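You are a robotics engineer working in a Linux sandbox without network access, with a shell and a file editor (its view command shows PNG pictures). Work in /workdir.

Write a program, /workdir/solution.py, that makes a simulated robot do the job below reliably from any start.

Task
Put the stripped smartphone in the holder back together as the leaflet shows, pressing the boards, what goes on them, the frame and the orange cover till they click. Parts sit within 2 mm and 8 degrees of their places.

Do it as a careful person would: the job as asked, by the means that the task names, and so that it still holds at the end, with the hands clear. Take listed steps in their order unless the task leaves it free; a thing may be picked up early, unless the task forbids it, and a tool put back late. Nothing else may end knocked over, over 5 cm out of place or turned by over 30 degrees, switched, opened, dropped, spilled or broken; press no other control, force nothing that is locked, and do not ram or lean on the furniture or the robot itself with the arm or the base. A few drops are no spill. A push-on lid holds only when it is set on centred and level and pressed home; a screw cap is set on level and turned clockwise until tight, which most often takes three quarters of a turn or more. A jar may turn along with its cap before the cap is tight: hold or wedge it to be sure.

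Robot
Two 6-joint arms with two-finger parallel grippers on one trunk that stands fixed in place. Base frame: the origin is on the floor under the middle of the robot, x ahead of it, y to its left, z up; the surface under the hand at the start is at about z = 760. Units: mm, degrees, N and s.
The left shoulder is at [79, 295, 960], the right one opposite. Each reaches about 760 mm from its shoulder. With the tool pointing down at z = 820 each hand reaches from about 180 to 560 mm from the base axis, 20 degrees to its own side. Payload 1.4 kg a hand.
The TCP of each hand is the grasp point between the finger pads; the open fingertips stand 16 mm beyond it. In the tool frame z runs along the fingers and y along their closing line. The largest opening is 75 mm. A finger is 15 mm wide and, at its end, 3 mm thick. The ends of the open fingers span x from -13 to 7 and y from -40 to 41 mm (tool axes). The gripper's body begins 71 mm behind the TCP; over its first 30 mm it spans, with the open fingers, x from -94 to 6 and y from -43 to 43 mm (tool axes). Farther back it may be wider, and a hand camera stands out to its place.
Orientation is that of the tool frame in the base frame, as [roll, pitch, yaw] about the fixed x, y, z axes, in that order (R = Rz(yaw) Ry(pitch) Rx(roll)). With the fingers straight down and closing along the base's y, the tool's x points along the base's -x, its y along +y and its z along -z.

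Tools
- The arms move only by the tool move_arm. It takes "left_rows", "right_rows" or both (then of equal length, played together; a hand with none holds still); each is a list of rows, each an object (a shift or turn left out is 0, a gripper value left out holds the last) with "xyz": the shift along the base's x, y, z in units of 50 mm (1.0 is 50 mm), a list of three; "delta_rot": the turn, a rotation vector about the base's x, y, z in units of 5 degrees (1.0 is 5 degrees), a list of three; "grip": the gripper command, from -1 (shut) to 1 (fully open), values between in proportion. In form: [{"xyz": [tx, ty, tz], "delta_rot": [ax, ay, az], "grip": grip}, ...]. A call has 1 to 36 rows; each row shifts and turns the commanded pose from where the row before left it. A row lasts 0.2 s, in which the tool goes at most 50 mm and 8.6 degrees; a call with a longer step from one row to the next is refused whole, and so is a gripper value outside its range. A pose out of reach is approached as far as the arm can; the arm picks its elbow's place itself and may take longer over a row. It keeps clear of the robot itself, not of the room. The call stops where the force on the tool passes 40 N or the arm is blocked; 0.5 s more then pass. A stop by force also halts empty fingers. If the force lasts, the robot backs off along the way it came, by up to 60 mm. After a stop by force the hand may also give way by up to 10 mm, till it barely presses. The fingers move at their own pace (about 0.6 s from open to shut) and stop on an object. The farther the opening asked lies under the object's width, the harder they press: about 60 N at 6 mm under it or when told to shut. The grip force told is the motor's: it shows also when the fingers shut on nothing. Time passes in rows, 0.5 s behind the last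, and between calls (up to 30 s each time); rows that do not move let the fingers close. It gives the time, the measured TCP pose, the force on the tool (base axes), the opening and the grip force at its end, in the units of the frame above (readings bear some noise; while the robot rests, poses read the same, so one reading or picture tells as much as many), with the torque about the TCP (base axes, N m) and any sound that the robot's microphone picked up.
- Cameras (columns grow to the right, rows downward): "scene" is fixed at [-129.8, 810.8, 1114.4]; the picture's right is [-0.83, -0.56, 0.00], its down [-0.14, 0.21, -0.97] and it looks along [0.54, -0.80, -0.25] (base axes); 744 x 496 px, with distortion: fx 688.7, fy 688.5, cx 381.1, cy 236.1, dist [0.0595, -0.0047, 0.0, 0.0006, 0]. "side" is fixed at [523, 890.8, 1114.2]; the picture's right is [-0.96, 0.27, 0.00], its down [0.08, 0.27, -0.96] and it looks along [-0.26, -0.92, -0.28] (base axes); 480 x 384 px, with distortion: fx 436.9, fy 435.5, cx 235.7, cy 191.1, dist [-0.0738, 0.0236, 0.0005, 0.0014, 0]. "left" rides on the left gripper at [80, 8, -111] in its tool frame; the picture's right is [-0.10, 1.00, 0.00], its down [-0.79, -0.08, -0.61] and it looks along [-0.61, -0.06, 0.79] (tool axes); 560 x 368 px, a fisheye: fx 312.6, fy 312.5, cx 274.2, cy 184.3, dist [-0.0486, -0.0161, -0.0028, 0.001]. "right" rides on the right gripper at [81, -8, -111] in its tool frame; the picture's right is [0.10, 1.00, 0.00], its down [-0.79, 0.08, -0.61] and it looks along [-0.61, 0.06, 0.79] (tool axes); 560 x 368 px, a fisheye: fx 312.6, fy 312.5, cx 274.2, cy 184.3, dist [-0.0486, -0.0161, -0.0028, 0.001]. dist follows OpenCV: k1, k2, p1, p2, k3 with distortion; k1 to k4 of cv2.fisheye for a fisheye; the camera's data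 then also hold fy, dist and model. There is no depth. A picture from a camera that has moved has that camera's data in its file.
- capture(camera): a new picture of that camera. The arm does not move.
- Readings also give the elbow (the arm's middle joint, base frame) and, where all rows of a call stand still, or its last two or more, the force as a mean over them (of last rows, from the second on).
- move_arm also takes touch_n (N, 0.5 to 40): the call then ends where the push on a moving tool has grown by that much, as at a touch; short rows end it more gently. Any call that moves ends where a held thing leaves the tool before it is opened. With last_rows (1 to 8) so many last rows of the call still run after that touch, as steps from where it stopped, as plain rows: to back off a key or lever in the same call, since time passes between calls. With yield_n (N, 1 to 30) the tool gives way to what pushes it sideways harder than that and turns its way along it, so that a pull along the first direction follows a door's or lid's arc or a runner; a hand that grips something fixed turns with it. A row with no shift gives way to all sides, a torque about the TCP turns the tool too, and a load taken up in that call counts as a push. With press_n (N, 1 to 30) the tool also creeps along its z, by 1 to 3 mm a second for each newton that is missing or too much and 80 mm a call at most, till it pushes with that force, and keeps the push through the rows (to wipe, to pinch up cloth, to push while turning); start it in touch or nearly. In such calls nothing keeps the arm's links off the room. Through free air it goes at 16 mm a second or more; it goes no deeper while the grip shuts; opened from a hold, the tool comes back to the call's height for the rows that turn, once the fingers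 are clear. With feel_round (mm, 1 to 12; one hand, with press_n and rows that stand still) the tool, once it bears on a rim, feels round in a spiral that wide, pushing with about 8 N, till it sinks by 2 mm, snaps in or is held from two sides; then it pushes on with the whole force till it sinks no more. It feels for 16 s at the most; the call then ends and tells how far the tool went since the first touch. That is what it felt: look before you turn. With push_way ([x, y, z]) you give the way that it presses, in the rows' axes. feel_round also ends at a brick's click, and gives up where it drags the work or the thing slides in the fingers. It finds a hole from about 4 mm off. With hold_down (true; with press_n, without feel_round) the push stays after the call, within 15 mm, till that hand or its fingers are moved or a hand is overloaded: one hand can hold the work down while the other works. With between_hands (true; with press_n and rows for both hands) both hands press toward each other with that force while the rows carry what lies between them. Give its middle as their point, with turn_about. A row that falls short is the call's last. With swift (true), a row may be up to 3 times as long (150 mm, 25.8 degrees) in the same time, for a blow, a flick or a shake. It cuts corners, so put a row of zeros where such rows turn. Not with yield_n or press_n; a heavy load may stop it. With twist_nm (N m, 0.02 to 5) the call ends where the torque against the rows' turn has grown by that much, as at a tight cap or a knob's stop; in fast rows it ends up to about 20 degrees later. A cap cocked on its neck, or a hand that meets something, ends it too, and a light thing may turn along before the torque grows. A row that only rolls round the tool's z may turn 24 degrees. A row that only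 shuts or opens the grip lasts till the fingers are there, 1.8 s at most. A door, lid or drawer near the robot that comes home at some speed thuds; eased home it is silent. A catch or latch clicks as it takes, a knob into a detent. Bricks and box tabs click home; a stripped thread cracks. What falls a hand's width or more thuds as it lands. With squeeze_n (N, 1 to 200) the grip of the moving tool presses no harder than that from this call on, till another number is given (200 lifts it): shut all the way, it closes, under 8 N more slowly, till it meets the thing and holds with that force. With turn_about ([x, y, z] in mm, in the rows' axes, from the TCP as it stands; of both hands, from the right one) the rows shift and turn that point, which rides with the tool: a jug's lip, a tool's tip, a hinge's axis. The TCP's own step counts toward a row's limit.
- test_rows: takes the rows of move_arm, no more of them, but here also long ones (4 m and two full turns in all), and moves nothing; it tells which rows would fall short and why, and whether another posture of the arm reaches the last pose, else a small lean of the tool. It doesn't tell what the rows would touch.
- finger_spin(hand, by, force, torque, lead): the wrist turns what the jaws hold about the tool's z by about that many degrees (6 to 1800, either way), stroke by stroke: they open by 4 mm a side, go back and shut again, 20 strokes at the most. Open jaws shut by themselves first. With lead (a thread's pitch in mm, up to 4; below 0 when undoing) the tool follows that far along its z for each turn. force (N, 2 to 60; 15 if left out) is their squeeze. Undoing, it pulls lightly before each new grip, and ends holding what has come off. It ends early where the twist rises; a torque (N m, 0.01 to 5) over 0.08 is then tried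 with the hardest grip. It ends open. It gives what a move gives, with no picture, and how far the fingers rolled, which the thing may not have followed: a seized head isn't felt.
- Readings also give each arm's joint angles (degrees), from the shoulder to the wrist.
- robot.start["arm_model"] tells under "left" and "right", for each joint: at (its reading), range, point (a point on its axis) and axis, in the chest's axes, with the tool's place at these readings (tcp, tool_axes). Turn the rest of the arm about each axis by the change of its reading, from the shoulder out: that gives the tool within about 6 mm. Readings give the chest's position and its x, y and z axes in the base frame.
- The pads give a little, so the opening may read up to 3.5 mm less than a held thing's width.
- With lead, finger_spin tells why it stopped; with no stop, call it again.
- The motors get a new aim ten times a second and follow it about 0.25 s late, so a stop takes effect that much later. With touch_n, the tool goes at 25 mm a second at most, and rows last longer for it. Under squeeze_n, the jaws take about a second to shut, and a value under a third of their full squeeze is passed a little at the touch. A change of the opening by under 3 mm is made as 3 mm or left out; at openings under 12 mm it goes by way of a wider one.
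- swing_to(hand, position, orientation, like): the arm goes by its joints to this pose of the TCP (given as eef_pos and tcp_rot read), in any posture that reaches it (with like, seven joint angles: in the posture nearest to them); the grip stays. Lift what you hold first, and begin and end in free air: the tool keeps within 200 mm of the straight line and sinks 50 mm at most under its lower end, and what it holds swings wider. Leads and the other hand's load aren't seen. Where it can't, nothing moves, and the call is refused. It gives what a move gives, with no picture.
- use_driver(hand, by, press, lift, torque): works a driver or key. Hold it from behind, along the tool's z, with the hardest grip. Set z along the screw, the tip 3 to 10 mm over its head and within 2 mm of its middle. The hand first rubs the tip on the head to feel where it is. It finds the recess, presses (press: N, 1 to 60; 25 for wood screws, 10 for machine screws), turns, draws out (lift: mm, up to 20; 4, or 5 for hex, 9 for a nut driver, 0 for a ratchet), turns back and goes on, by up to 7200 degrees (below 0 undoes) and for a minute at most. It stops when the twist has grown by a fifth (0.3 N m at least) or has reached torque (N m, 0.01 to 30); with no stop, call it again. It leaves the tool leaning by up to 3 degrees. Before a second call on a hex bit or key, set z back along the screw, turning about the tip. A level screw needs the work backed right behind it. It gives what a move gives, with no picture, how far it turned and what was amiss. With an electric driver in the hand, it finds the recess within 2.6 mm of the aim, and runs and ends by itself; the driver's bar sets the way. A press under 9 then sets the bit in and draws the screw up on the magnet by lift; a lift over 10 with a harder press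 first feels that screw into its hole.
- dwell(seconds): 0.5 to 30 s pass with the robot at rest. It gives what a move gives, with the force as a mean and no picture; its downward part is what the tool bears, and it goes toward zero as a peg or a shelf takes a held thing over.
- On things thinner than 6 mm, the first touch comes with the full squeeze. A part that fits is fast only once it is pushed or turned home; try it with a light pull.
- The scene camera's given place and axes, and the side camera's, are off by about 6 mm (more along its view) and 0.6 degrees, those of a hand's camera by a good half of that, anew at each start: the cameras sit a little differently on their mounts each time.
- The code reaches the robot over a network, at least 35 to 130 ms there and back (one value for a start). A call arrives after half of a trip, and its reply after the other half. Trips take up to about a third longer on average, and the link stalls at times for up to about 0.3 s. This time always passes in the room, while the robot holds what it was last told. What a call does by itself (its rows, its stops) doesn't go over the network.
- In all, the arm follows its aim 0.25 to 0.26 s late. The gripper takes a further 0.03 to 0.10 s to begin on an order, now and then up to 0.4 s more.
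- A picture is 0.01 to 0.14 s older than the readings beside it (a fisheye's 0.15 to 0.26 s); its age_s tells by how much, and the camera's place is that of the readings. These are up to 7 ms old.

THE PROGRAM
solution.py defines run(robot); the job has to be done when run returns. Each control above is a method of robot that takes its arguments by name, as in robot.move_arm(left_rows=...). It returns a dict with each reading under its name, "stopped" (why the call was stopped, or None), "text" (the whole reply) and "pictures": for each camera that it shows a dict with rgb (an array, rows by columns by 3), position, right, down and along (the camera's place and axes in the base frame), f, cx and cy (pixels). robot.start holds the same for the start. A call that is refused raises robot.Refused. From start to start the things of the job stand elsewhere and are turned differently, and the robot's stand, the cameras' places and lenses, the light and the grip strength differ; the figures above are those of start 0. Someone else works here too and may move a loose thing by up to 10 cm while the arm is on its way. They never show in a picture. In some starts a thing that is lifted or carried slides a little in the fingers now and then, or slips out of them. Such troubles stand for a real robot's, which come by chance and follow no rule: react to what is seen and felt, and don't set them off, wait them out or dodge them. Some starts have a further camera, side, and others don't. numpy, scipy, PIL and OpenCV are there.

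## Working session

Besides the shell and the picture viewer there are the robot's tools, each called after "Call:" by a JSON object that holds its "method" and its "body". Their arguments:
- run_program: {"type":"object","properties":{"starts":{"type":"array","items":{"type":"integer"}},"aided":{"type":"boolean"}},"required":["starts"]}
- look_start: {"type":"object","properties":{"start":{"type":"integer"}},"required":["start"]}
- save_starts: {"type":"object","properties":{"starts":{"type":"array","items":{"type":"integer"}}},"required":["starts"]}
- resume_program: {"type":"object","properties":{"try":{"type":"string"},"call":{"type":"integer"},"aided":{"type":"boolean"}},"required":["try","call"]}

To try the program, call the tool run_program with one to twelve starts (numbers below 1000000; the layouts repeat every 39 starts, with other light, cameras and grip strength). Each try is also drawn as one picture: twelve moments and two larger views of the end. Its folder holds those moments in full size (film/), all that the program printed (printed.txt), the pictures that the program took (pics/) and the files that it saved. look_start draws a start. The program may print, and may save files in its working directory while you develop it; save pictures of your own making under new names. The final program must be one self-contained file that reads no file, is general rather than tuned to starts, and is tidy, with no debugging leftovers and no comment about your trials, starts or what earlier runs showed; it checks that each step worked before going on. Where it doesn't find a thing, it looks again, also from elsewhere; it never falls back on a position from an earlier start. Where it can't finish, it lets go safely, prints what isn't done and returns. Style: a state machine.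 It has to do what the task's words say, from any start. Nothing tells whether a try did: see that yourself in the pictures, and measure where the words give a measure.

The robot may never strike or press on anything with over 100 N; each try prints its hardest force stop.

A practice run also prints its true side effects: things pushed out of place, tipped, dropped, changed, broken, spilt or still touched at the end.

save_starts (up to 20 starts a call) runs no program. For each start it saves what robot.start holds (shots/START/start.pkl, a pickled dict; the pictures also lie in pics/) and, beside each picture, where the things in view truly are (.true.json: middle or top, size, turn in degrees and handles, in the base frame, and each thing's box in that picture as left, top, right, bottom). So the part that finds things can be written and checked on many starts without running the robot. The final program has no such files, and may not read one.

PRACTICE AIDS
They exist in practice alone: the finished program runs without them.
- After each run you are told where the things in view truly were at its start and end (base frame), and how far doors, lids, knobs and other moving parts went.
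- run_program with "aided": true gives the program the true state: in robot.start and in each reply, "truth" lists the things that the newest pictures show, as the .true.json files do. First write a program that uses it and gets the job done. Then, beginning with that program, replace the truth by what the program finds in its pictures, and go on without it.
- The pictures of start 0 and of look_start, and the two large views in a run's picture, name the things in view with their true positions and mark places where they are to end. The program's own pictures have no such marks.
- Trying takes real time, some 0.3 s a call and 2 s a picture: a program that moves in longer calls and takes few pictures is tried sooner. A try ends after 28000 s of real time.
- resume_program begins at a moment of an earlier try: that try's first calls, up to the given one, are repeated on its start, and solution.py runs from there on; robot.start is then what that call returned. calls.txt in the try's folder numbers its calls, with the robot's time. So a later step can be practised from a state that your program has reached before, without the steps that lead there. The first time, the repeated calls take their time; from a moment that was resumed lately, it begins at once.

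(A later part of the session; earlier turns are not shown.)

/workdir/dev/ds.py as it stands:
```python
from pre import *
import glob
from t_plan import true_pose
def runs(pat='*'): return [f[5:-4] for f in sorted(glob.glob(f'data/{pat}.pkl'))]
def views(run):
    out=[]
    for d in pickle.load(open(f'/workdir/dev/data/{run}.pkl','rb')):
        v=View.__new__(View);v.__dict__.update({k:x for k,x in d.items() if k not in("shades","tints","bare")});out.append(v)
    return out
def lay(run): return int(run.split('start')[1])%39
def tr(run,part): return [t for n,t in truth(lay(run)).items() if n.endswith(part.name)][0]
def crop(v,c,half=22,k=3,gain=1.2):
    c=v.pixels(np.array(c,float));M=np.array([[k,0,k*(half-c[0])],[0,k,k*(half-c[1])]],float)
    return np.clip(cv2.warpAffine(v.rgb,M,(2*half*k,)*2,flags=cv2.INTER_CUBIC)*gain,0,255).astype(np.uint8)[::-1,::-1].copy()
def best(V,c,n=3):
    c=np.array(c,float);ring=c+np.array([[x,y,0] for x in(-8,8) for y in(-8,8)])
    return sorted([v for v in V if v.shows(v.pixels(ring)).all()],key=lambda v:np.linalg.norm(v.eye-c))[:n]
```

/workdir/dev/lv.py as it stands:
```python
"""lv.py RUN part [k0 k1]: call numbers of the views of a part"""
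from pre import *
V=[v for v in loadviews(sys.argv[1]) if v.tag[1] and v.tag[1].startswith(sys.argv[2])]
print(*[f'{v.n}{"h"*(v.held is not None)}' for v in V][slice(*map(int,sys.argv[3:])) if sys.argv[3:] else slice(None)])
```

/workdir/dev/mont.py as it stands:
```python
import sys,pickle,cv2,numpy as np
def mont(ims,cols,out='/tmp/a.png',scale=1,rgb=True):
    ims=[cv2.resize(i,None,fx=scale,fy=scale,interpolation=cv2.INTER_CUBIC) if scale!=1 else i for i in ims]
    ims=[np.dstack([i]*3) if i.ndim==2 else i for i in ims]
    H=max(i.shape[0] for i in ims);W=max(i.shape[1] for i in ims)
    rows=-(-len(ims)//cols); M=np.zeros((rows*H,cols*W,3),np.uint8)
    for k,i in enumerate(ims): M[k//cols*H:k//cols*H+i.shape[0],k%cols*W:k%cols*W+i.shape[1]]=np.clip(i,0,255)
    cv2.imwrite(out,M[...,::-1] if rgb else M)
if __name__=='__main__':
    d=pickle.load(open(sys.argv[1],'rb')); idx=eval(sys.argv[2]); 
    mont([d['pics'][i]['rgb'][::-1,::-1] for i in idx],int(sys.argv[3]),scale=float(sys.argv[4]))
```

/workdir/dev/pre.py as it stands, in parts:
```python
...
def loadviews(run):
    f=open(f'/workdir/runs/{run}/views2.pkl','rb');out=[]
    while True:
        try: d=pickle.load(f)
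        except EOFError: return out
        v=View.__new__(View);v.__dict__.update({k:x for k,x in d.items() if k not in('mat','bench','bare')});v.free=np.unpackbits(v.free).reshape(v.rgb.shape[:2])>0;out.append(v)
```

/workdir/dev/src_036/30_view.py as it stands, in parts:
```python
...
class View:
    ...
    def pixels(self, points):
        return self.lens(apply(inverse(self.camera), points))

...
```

View /tmp/a.png

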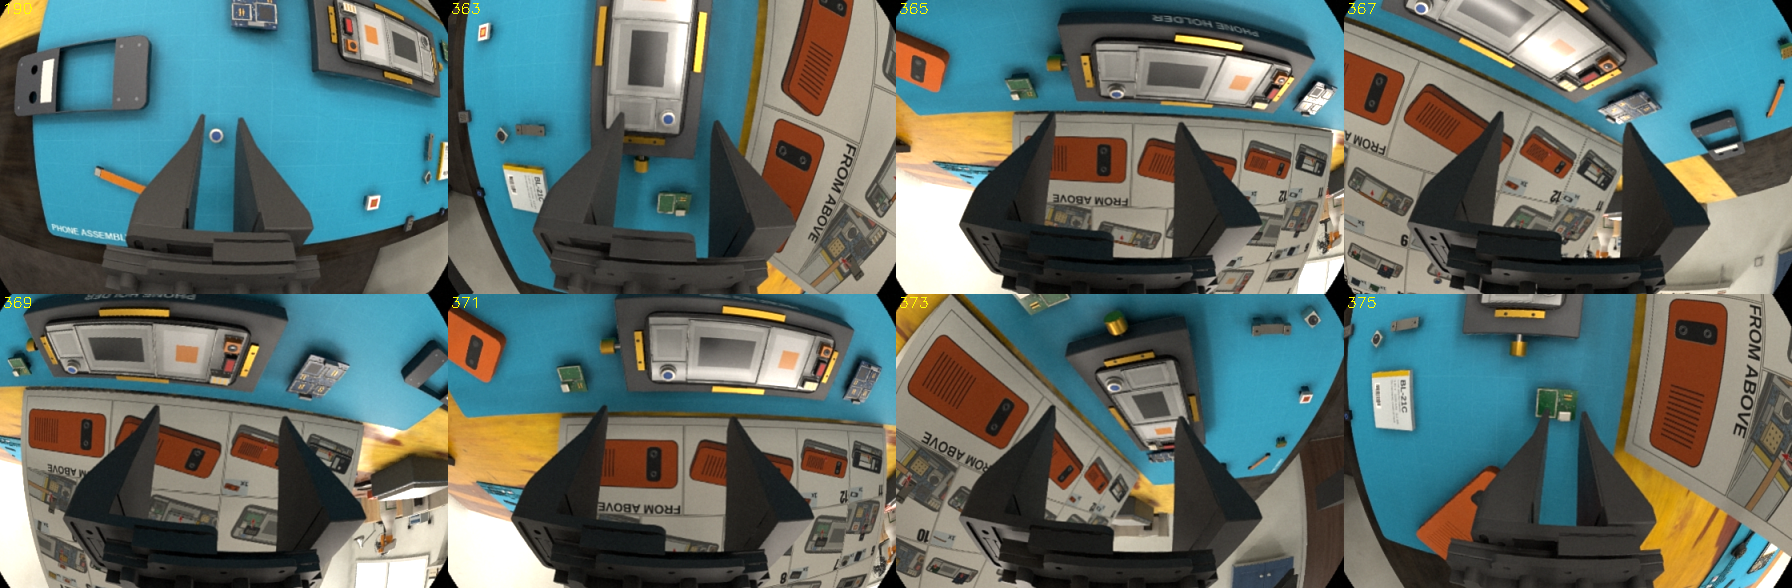

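```bash
cd /workdir/dev; for p in headphone selfie earpiece shield wide mid rear; do echo "-- $p"; ./pl '036_start306*' $p 900; done; grep -A9 "== AUDIT" /workdir/runs/036_start306/log.txt | grep -v fits | cut -c1-120; python lv.py 036_start306 wide;python lv.py 036_start306 shield;python lv.py 036_start306 sim
```

```text
-- headphone
036_start306  =EXAMINE hold (left, 0, -90, -1) shut -1.0 out 1.71 3.0 =LAY_DOWN O 0-0 hold (left, 1, 0, 3) shut -1.1 out 1.16 3.0 shut -1.1 out 1.5 3.0 shut -1.1 out 2.32 3.0 L [3.35 -1.41 3.22] yaw 0.9 L [0.59 -0.24 2.79] yaw 0.5 cornered [-1. 1.] [-0.2 -0.18 -0.33] yaw 1.2 level [0.5 -0.13 -0.45 -0.48 -0.56 0.42] O 0-0 S 0.70 [-0.25 0.37 -0.02 -0. -0.01 -0.21]
-- selfie
036_start306  hold (right, 0, -90, 4) =EXAMINE =SURVEY =EXAMINE hold (right, 0, -90, 4) shut -1.3 out 0.86 3.0 =LAY_DOWN O 0-0 hold (left, 1, 0, 3) shut -1.3 out 2.33 3.0 L [1.21 0.89 1.38] yaw 1.1 cornered [-1. 1.] [0.34 -0.3 -0.11] yaw 1.2 level [-0.33 0.28 0.25 -0.7 0.05 0.3] O 0-0 S 0.86 [0.07 0.03 0.06 0. 0. 0.17]
-- earpiece
036_start306  hold (left, 1, 0, 3) shut -1.15 out 1.82 3.0 L [0.36 -0.94 2.51] yaw 0.2 cornered [-1. 1.] [-0.38 0.14 -0.07] yaw 0.8 level [-0.05 0.59 0.58 -0.61 -0.29 0.19] O 0-0 S 1.09 [0.15 0.11 0.02 0. 0.01 1.07]
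-- shield
036_start306  hold (left, 1, 0, 3) shut -1.05 out 3.1 2.1 L [-0.29 0.08 3.3] yaw 0.3 cornered [-1. 1.] [1.44 1.34 3.15] yaw 0.5 level [-1.86 1.68 3.13 -1.06 0.11 0.17] O 3-0 S 0.19 [-8.71 0.61 3.46 -2.57 -0.58 1.47] S 0.22 [-7.84 2.44 3.25 2.97 3.1 2.22] =EXAMINE =SURVEY S 0.25 [-6.98 -0.21 2.57 3.28 2.01 0.58] S 0.25 [-8.47 0.37 3.03 -0.53 5.05 15.36] S 0.24 [-9.79 2.23 3.76 1.77 3.61 11.65] hold (left, 1, 0, 4) spot on holder 0.54 0.47 [1.75 -0.03 0.14 0.17 1.02 -1.78] shut -1.05 out -0.09 2.1 =LAY_DOWN O 3-0 hold (left, 1, 0, 4) shut -1.05 out 0.41 2.1 shut -1.45 out 1.86 2.1 L [-0.26 0.78 2.19] yaw 0.2 cornered [1. -1.] [1.76 -1.66 -0.15] yaw 0.2 L [1.22 -1.66 -0.3] yaw 0.2 cornered [-1. 1.] [-0.82 -0.75 0.13] yaw 0.4 level [1.5 -0.09 0.62 -0.59 -0.32 0.31] O 3-0 S 0.75 [0.88 -0.52 1.51 -1.05 -0.28 0.48] =PRESS P True
-- wide
036_start306  =EXAMINE hold (left, 1, 0, 4) shut -1.2 out 3.1 2.8 L [-1.41 -0.45 -0.12] yaw 0.7 cornered [-1. 1.] [0.04 0.29 -0.29] yaw 1.1 level [-0.27 0.48 -0.53 -0.88 -0.21 0.31] P False P False L [0.59 -0.38 -0.28] yaw -0.4 L [-2.65 -0.01 -0.3] yaw -0.5 L [-0.62 1.17 -0.3] yaw -0.5 cornered [1. 1.] [1.66 -1.28 -0.17] yaw -0.3 level [2.14 -0.34 0.65 -1.05 0.02 0.09] P True O 5-0
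-- mid
036_start306  hold (left, 0, 90, -3) shut -0.9 out 6.5 4.0 L [0.78 0.87 0.16] yaw 0.1 cornered [-1. 1.] [1.41 0.26 -1.17] yaw 0.8 O 9-0 S 0.68 [0.24 0.02 0.96 0.11 0.2 0.39] =PRESS P False P True
-- rear
036_start306  hold (right, 0, -90, 4) shut -1.15 out 0.82 4.0 =LAY_DOWN O 10-0 hold (left, 0, -90, 4) shut -1.25 out 4.3 4.0 L [1.08 -1.5 -0.3] yaw -0.2 L [0.99 0.81 2.78] yaw -0.1 cornered [-1. 1.] [-0.23 -0.31 -0.22] yaw -0.1 O 10-0 S 0.13 [-3.36 -2.74 1.49 -0.63 -0.73 -1.55] S 0.08 [-2.87 2.9 2.73 -0.99 -0.88 -0.39] =EXAMINE =SURVEY S 0.35 [-1.62 3.56 3.08 0. -2.86 1.87] hold (left, 0, 90, -3) spot on holder 0.66 0.62 [-1.27 -0.23 0.85 -0.27 -3.26 -2.11] shut -0.95 out 2.38 4.0 =LAY_DOWN O 10-0 hold (left, 0, 90, -3) shut -1.15 out 4.65 4.0 L [1.05 -1.32 4.] yaw 0.1 L [1.42 0.96 5.04] yaw 0.1 L [1. 0.2 3.31] yaw 0.4 cornered [-1. 1.] [-0.51 0.22 -1.17] yaw 0.1 O 10-0 S 0.25 [1.61 1.82 2.21 -1.52 -1.3 1.74] S 0.18 [-0.93 1.22 3.31 -0.17 -0.36 2.28] =PRESS
== AUDIT charging board t 566.7 cpu 115
  sight headphone module score 0.74 [ 0.55  0.08  0.03 -0.01  0.   -0.03]
  sight selfie camera score 1.05 [ 0.74  0.38  0.07 -0.    0.01  0.62]
  sight earpiece score 1.04 [ 0.84  0.13  0.05  0.    0.02 -1.7 ]
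  sight vibration motor score 0.50 [-0.01  0.57  0.02 -0.01 -0.    0.  ]
== NEXT charging board t 580.1 cpu 116
--
== AUDIT link strip t 1586.6 cpu 201
  sight headphone module score 0.72 [ 0.2   0.45  0.03 -0.    0.   -0.28]
  sight selfie camera score 1.13 [ 0.22  0.36  0.07 -0.    0.    0.73]
  sight earpiece score 0.97 [0.39 0.33 0.05 0.01 0.   0.04]
  sight vibration motor score 0.66 [-0.4   0.58  0.   -0.01 -0.   -0.  ]
== NEXT link strip t 1600.0 cpu 203
769 771 773 775 779 784 786h 789h 793h 796h 807h 810h 820h 823h 835h 843h 850h 861h 864h
566 569 573 575h 578h 582h 589h 599h 602h 607 609 611 613 615 617 619 640 640 640 640 640 640 640 640 640 640 642 645 647 649 651 655 665 667h 670h 681 684 688 690h 698 700h 703h 705h 710h 723h 728h 731h 749h 752h 757 759 761
463 467 470 472h 477 479h 482h 484h 490h 498h 501h 506 508 510 513 522 524h 527h 530h 535h 546h 549h 554 556 558
```

```bash
cd /workdir/dev; for p in link connector mid; do python lv.py 036_start306 $p; ./pl '036_start306*' $p 900; done; cat > hv.py <<'E'
"""hv.py RUN x y n..: views cropped round a point of the phone"""
from pre import *
from mont import mont
V={v.n:v for v in loadviews(sys.argv[1])};p=np.array([float(sys.argv[2]),float(sys.argv[3]),23.]);ims=[]
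for a in sys.argv[4:]:
    v=V[int(a)];c=v.pixels(p[None])[0];s=np.linalg.norm(v.eye-p)/312*1;k=7*s
    im=cv2.warpAffine(np.clip(v.rgb*1.3,0,255).astype(np.uint8),np.array([[k,0,150-k*c[0]],[0,k,150-k*c[1]]]),(300,300),flags=cv2.INTER_CUBIC)
    cv2.circle(im,(150,150),2,(0,255,0),-1);cv2.putText(im,a,(2,13),0,.5,(255,255,0),1);ims.append(im)
mont(ims,6)
E
```

```text
1061 1063 1065 1067 1070 1072 1076 1078h 1081h 1090 1094 1100 1102h 1105h 1107h 1115h 1120 1122 1124
036_start306  hold (right, 0, 90, 2) shut -0.9 out 1.85 1.8 =LAY_DOWN O 7-0 hold (left, 0, 90, -3) shut -0.6 out 0.9 1.8 L [1.21 -1.15 4.27] yaw -0.2 O 7-0 S 0.88 [0.22 -0.29 0.73 0.58 -3.4 0.34] =PRESS P True
1132 1136 1139 1141h 1144h 1147h 1150h 1155 1157 1159
036_start306  hold (left, 1, 0, 3) shut -0.7 out -0.27 0.4 L [0.93 0.06 1.1] yaw -0.1 O 8-0 S 0.56 [0.79 0.06 1.44 -1.02 0.12 -0.68] =PRESS P True
1168 1171 1175 1177h 1180h 1182h 1188h 1193h 1198 1200 1202
036_start306  hold (left, 0, 90, -3) shut -0.9 out 6.5 4.0 L [0.78 0.87 0.16] yaw 0.1 cornered [-1. 1.] [1.41 0.26 -1.17] yaw 0.8 O 9-0 S 0.68 [0.24 0.02 0.96 0.11 0.2 0.39] =PRESS P False P True
```

```bash
cd /workdir/dev; python hv.py 036_start306 17 57.8 1061 1063 1102 1105 1107 1115 1120 1122 1124 1141 1144 1147 1150 1155 1157 1159 1168 1177 1180 1182 1188 1193 1198 1200
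```

```text
(no output)
```

View /tmp/a.png

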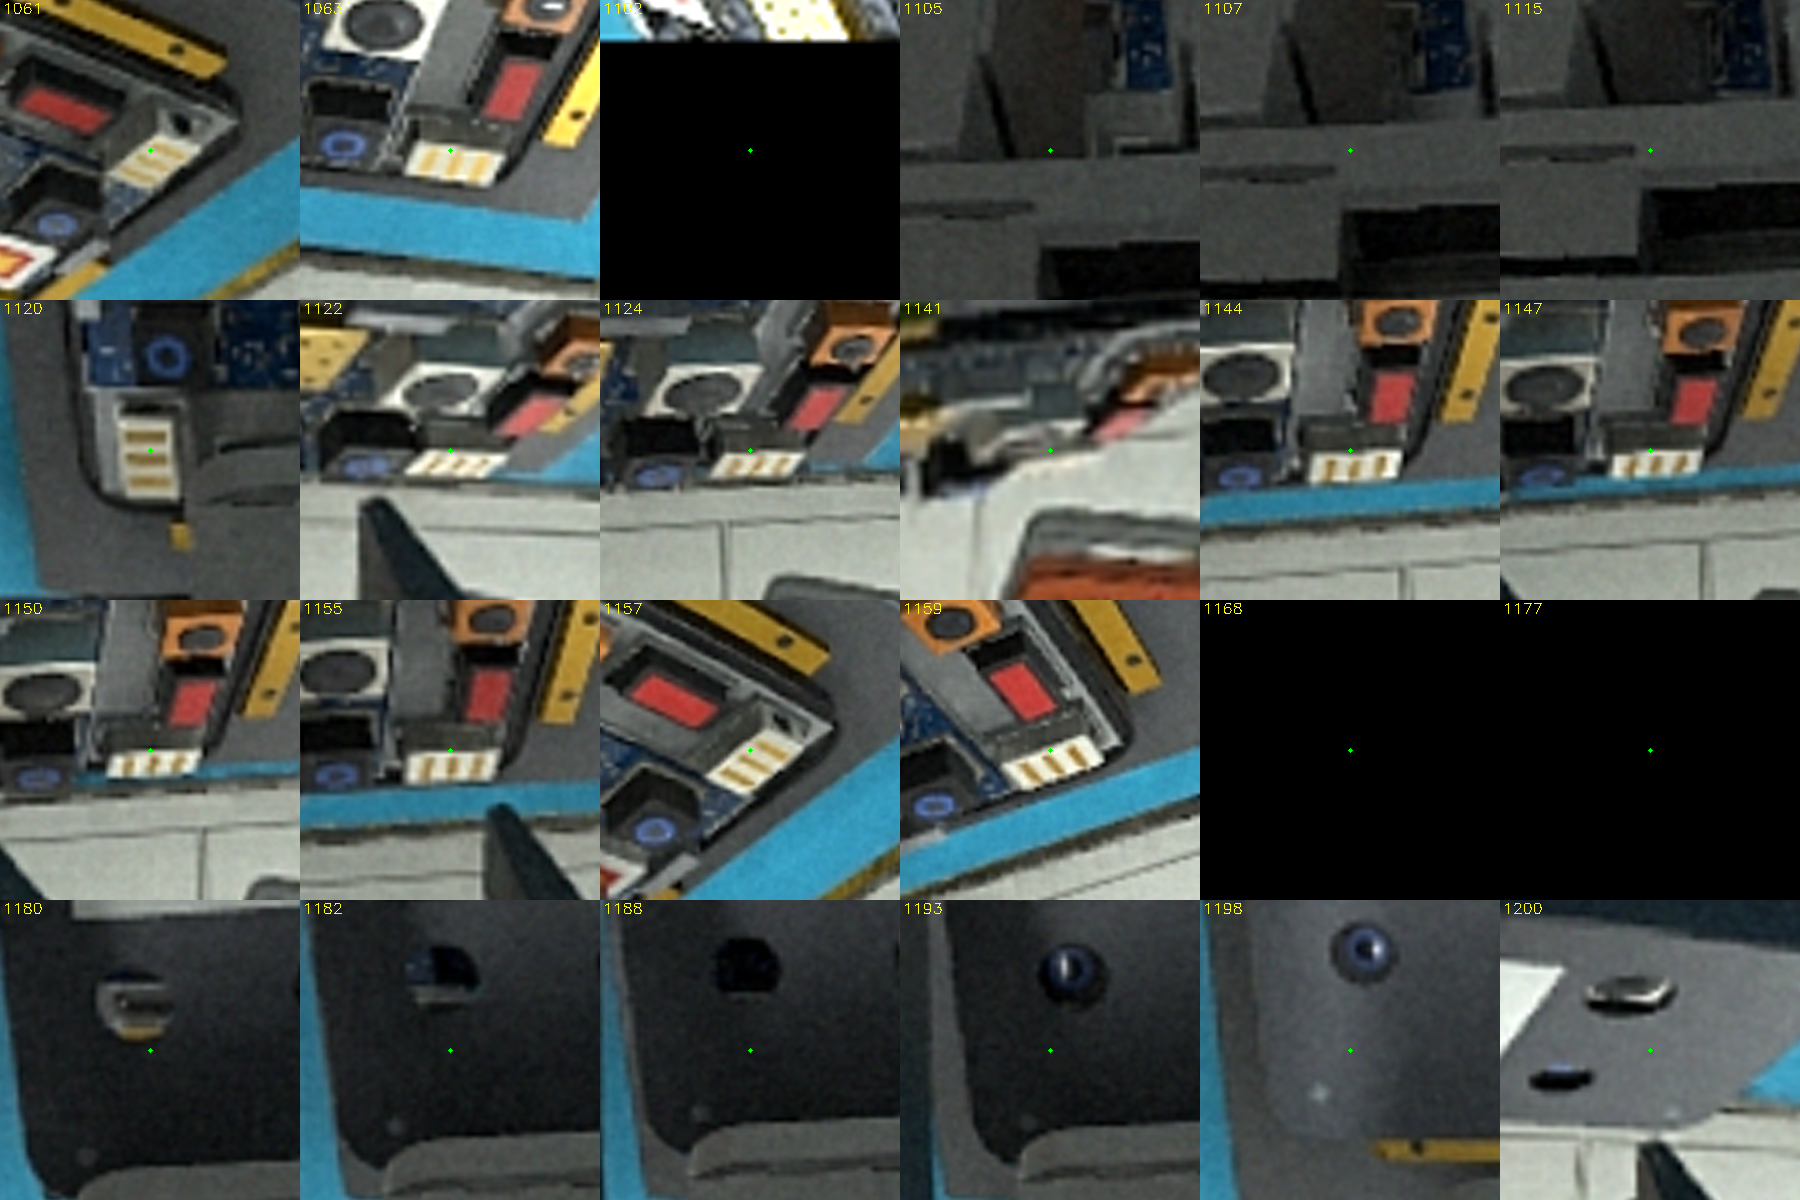

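```bash
cd /workdir/dev; grep -n "main\|not here\|TROUBLE\|SKIP" /workdir/runs/036_start309/log.txt | cut -c1-170 | head -50; ./pl '036_start309*' mid 1200; ./pl '036_start309*' rear 1500;./pl '036_start309*' link 1500
```

```text
18:  found main camera -0.02 -6.0 [  9.62 363.65  -6.     0.     0.     6.7 ]
56:TROUBLE the left hand met something stopped in row 18 (left hand): the arm was blocked (hand on something outside); the commanded pose is now the measured one
423:== PLAN main camera t 1343.3 cpu 103
424:== EXAMINE main camera t 1343.3 cpu 103
425:  not here [  9.62 363.65  -2.62]
426:== NEXT main camera t 1354.9 cpu 105
427:== SURVEY main camera t 1354.9 cpu 105
434:  found main camera -0.04 0.0 [   5.65 -312.45    0.      0.      0.     33.35]
435:== NEXT main camera t 1393.8 cpu 125
436:== PLAN main camera t 1393.8 cpu 125
437:== EXAMINE main camera t 1393.8 cpu 125
438:  examined main camera 0.00 0.0 [  -1.09 -311.26    0.      0.      0.     46.6 ]
439:== PLAN main camera t 1435.6 cpu 128
452:== PLAN main camera t 1493.3 cpu 138
454:== PICK main camera t 1493.3 cpu 138
456:== EXAMINE main camera t 1498.9 cpu 139
457:  not here [  -1.24 -311.4     3.38]
458:== NEXT main camera t 1516.9 cpu 141
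459:== SURVEY main camera t 1516.9 cpu 141
460:TROUBLE the right arm can't get to its goal None
461:== RECOVER main camera t 1531.8 cpu 141
462:== EXAMINE main camera t 1531.8 cpu 141
463:  not here [  -1.24 -311.4     3.38]
464:== NEXT main camera t 1546.6 cpu 143
465:SKIP main camera
466:== NEXT main camera t 1550.5 cpu 143
632:  not here [-46.68 304.58   5.28]
637:  found main camera -0.15 0.0 [ 71.75 294.38   0.     0.     0.    26.65]
719:  not here [ 0.    0.   25.65]
747:END t 2704.2 cpu 219.37 setbacks {'headphone module': 1, 'selfie camera': 2, 'logic board': 1, 'sim reader': 1, 'main camera': 8, 'rear cover': 3, 'link strip': 4, 'm
036_start309  hold (left, 0, -90, 0) missed -55.6 38.8 None =EXAMINE =SURVEY hold (left, 0, -90, 3) shut -0.6 out 2.62 4.0 =LAY_DOWN O 10-2 hold (right, 0, -90, -3) shut -0.8 out 5.17 4.0 L [-0.92 -1.95 -0.3] yaw -0.5 L [4.36 -2.24 5.17] yaw -0.4 L [1.01 0.61 1.64] yaw -0.2 cornered [-1. -1.] [1.54 -1.06 0.77] yaw -0.4 O 10-2 S 0.65 [0.19 -0.33 0.81 0.04 -0.03 1.84] =PRESS P False P True S -0.24 [-8.76 2.72 0.5 1.68 0.05 -0.02] S -0.27 [-8.7 -6.26 0.07 -0.75 0.47 -2.52] S -0.22 [-17.93 -3.35 -0.01 -0.44 1.42 -0.73] =PRESS P False P False S -0.15 [-1.79 0.03 1.15 0.27 2.65 1.09] S -0.18 [-1.94 -0.24 1.25 -0.05 2.91 0.83] S -0.18 [-1.94 -0.24 1.25 -0.05 2.91 0.83]
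036_start309  hold (right, 0, -90, 0) shut -1.05 out 6.4 4.0 =LAY_DOWN O 5-0 hold (right, 0, -90, -3) shut -1.05 out 5.08 4.0 L [-1.49 -0.42 4.52] yaw -0.1 cornered [-1. -1.] [2.59 0.63 -2.43] yaw 0.4 L [-2.63 1.85 5.03] yaw 0.1 L [0.04 1.42 4.05] yaw 0.3 cornered [-1. 1.] [1.32 -0.9 1.48] yaw -0.4 O 11-3 S 0.33 [1.9 1.21 3.48 -3.02 -0.39 -0.61] S 0.13 [-0.41 2.85 5.25 -0.34 -1.14 3.55] =EXAMINE
036_start309  hold (right, 0, -90, -3) shut -0.5 out 0.74 1.8 L [3.47 0.47 4.33] yaw -0.1 L [3.11 -1.04 4.6] yaw -0.2 L [-0.22 -2.46 4.24] yaw -0.2 L [2.3 -0.2 4.56] yaw -0.1 L [2.21 -0.17 4.47] yaw -0.3 L [-0.24 0.37 4.39] yaw 0.1 O 6-0 S 0.88 [0.04 -0.34 1.12 -0.47 -0.1 0.06] =PRESS P True S 0.82 [0.23 -0.03 0.72 0.1 2.02 2.87] =PRESS P True S 0.80 [0.39 -0.38 1.12 0.12 1.73 3.66] =RUB rubbed [-0.98 1.] [-4.08 3.66 -1.89] S 0.83 [0.17 0.73 0.75 0.34 1.57 2.35] =PRESS P False P True
```

```bash
cd /workdir/dev; cat t_stock.py; sed -n 1,20p /workdir/runs/036_start309/log.txt | cut -c1-110; sed -n 427,436p /workdir/runs/036_start309/log.txt | cut -c1-110; cat > bv.py <<'E'
"""bv.py RUN x y n0 n1: all views that show a point of the bench"""
from pre import *
from mont import mont
p=np.array([float(sys.argv[2]),float(sys.argv[3]),3.]);ims=[]
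for v in loadviews(sys.argv[1]):
    if not int(sys.argv[4])<=v.n<=int(sys.argv[5]): continue
    c=v.pixels(p[None])[0]
    if not(0<c[0]<560 and 0<c[1]<368): continue
    d=np.linalg.norm(v.eye-p);k=3*d/312
    im=cv2.warpAffine(np.clip(v.rgb*1.3,0,255).astype(np.uint8),np.array([[k,0,130-k*c[0]],[0,k,130-k*c[1]]]),(260,260),flags=cv2.INTER_CUBIC)
    cv2.circle(im,(130,130),40,(0,255,0),1);cv2.putText(im,f"{v.n} d{d:.0f} el{math.asin((v.eye-p)[2]/d)/DEG:.0f}",(2,13),0,.5,(255,255,0),1);ims.append(im)
mont(ims[:21],7)
E
python bv.py 036_start309 72 294 0 1100
```

```text
from ds import *
from t_plan import true_pose
def report(run,V):
    TR=truth(lay(run));parts=make_parts();t=time.process_time()
    F=take_stock(V,parts,[HOLDER_CORNERS,KNOB_CORNERS],[],SURVEY_ROUNDS);out=[];sc=[]
    for p in parts:
        q,tilt=true_pose(p,TR);c=tr(run,p)['w']
        if p not in F: out.append(f'MISSING {p.name} {c} tilt {tilt}');sc.append('--');continue
        f=F[p];m=apply(f.pose,p.middle);e=np.linalg.norm((m-c)[:2]);n=360/p.symmetry;dy=(heading(f.pose)-heading(q)+n/2)%n-n/2;ft=np.degrees(np.arccos(min(1,f.pose[2,2])));sc.append(f'{f.score*100:.0f}')
        if e>4 or (abs(dy)>16 and p.symmetry<12 and tilt<50) or abs(ft-tilt)>9 or abs(m[2]-c[2])>3.5 or f.score<.25 or tilt>15: out.append(f'{"WRONG "+str(m.round()) if e>8 else ""}{p.name} {c} e {e:.1f} dz {m[2]-c[2]:.1f} dy {dy:.0f} tilt {ft:.0f}/{tilt} sc {f.score:.2f}')
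    print(run,len(V),f'cpu {time.process_time()-t:.0f}',' '.join(sc),end='');print('',*out,sep='\n    ',flush=True)
if __name__=='__main__':
    S.DEBUG='-d' in sys.argv
    for pat in sys.argv[1:]:
      for run in runs(pat): report(run,views(run))
== CALIBRATE None t 0 cpu 1
== SURVEY None t 42.2 cpu 6
  found battery 1.57 0.0 [-153.2  -134.      0.      0.      0.   -153.33]
  found rear cover 1.51 0.0 [ -36.   -316.      0.      0.      0.    -32.68]
  found mid frame 1.24 0.0 [-46.  305.2   0.    0.    0.  -24. ]
  found link strip 0.98 0.0 [-153.58  -24.14    0.      0.      0.     63.32]
  found charging board 0.81 6.8 [  30.34 -134.87    6.8     0.      0.     -3.32]
  found logic board 0.75 6.8 [ 16.   134.8    6.8    0.     0.     1.34]
  found sim reader 1.14 6.8 [-149.82   13.93    6.8     0.      0.     -3.35]
  found connector clip 1.05 6.8 [-96.58 -75.55   6.8    0.     0.   176.69]
  found loudspeaker 0.97 0.0 [ -48.05 -176.43    0.      0.      0.    116.66]
  found shield can 0.92 6.8 [-149.85  134.83    6.8     0.      0.      0.  ]
  found earpiece 0.85 0.0 [ -84.98 -190.38    0.      0.      0.     33.35]
  found headphone module 0.69 0.0 [  48.32 -170.28    0.      0.      0.    160.06]
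  found selfie camera 0.51 0.0 [ 51.94 232.12   0.     0.     0.    13.4 ]
  found wide camera 0.48 0.0 [-120.83  196.83    0.      0.      0.     60.  ]
  found vibration motor 0.48 0.0 [-145.67  164.85    0.      0.      0.    -13.4 ]
  found main camera -0.02 -6.0 [  9.62 363.65  -6.     0.     0.     6.7 ]
== NEXT None t 42.2 cpu 38
== PLAN headphone module t 42.2 cpu 38
== SURVEY main camera t 1354.9 cpu 105
  found battery 1.64 0.0 [-152.8  -134.      0.      0.      0.   -151.35]
  found rear cover 1.57 0.0 [ -36.   -316.8     0.      0.      0.    -33.32]
  found mid frame 1.27 0.0 [-46.   305.2    0.     0.     0.   -24.67]
  found link strip 0.81 0.0 [-95.58 -36.98   0.     0.     0.    58.66]
  found connector clip 1.15 6.8 [-97.52 -74.88   6.8    0.     0.     0.67]
  found loudspeaker 0.96 0.0 [ -48.16 -176.18    0.      0.      0.    120.01]
  found main camera -0.04 0.0 [   5.65 -312.45    0.      0.      0.     33.35]
== NEXT main camera t 1393.8 cpu 125
== PLAN main camera t 1393.8 cpu 125
```

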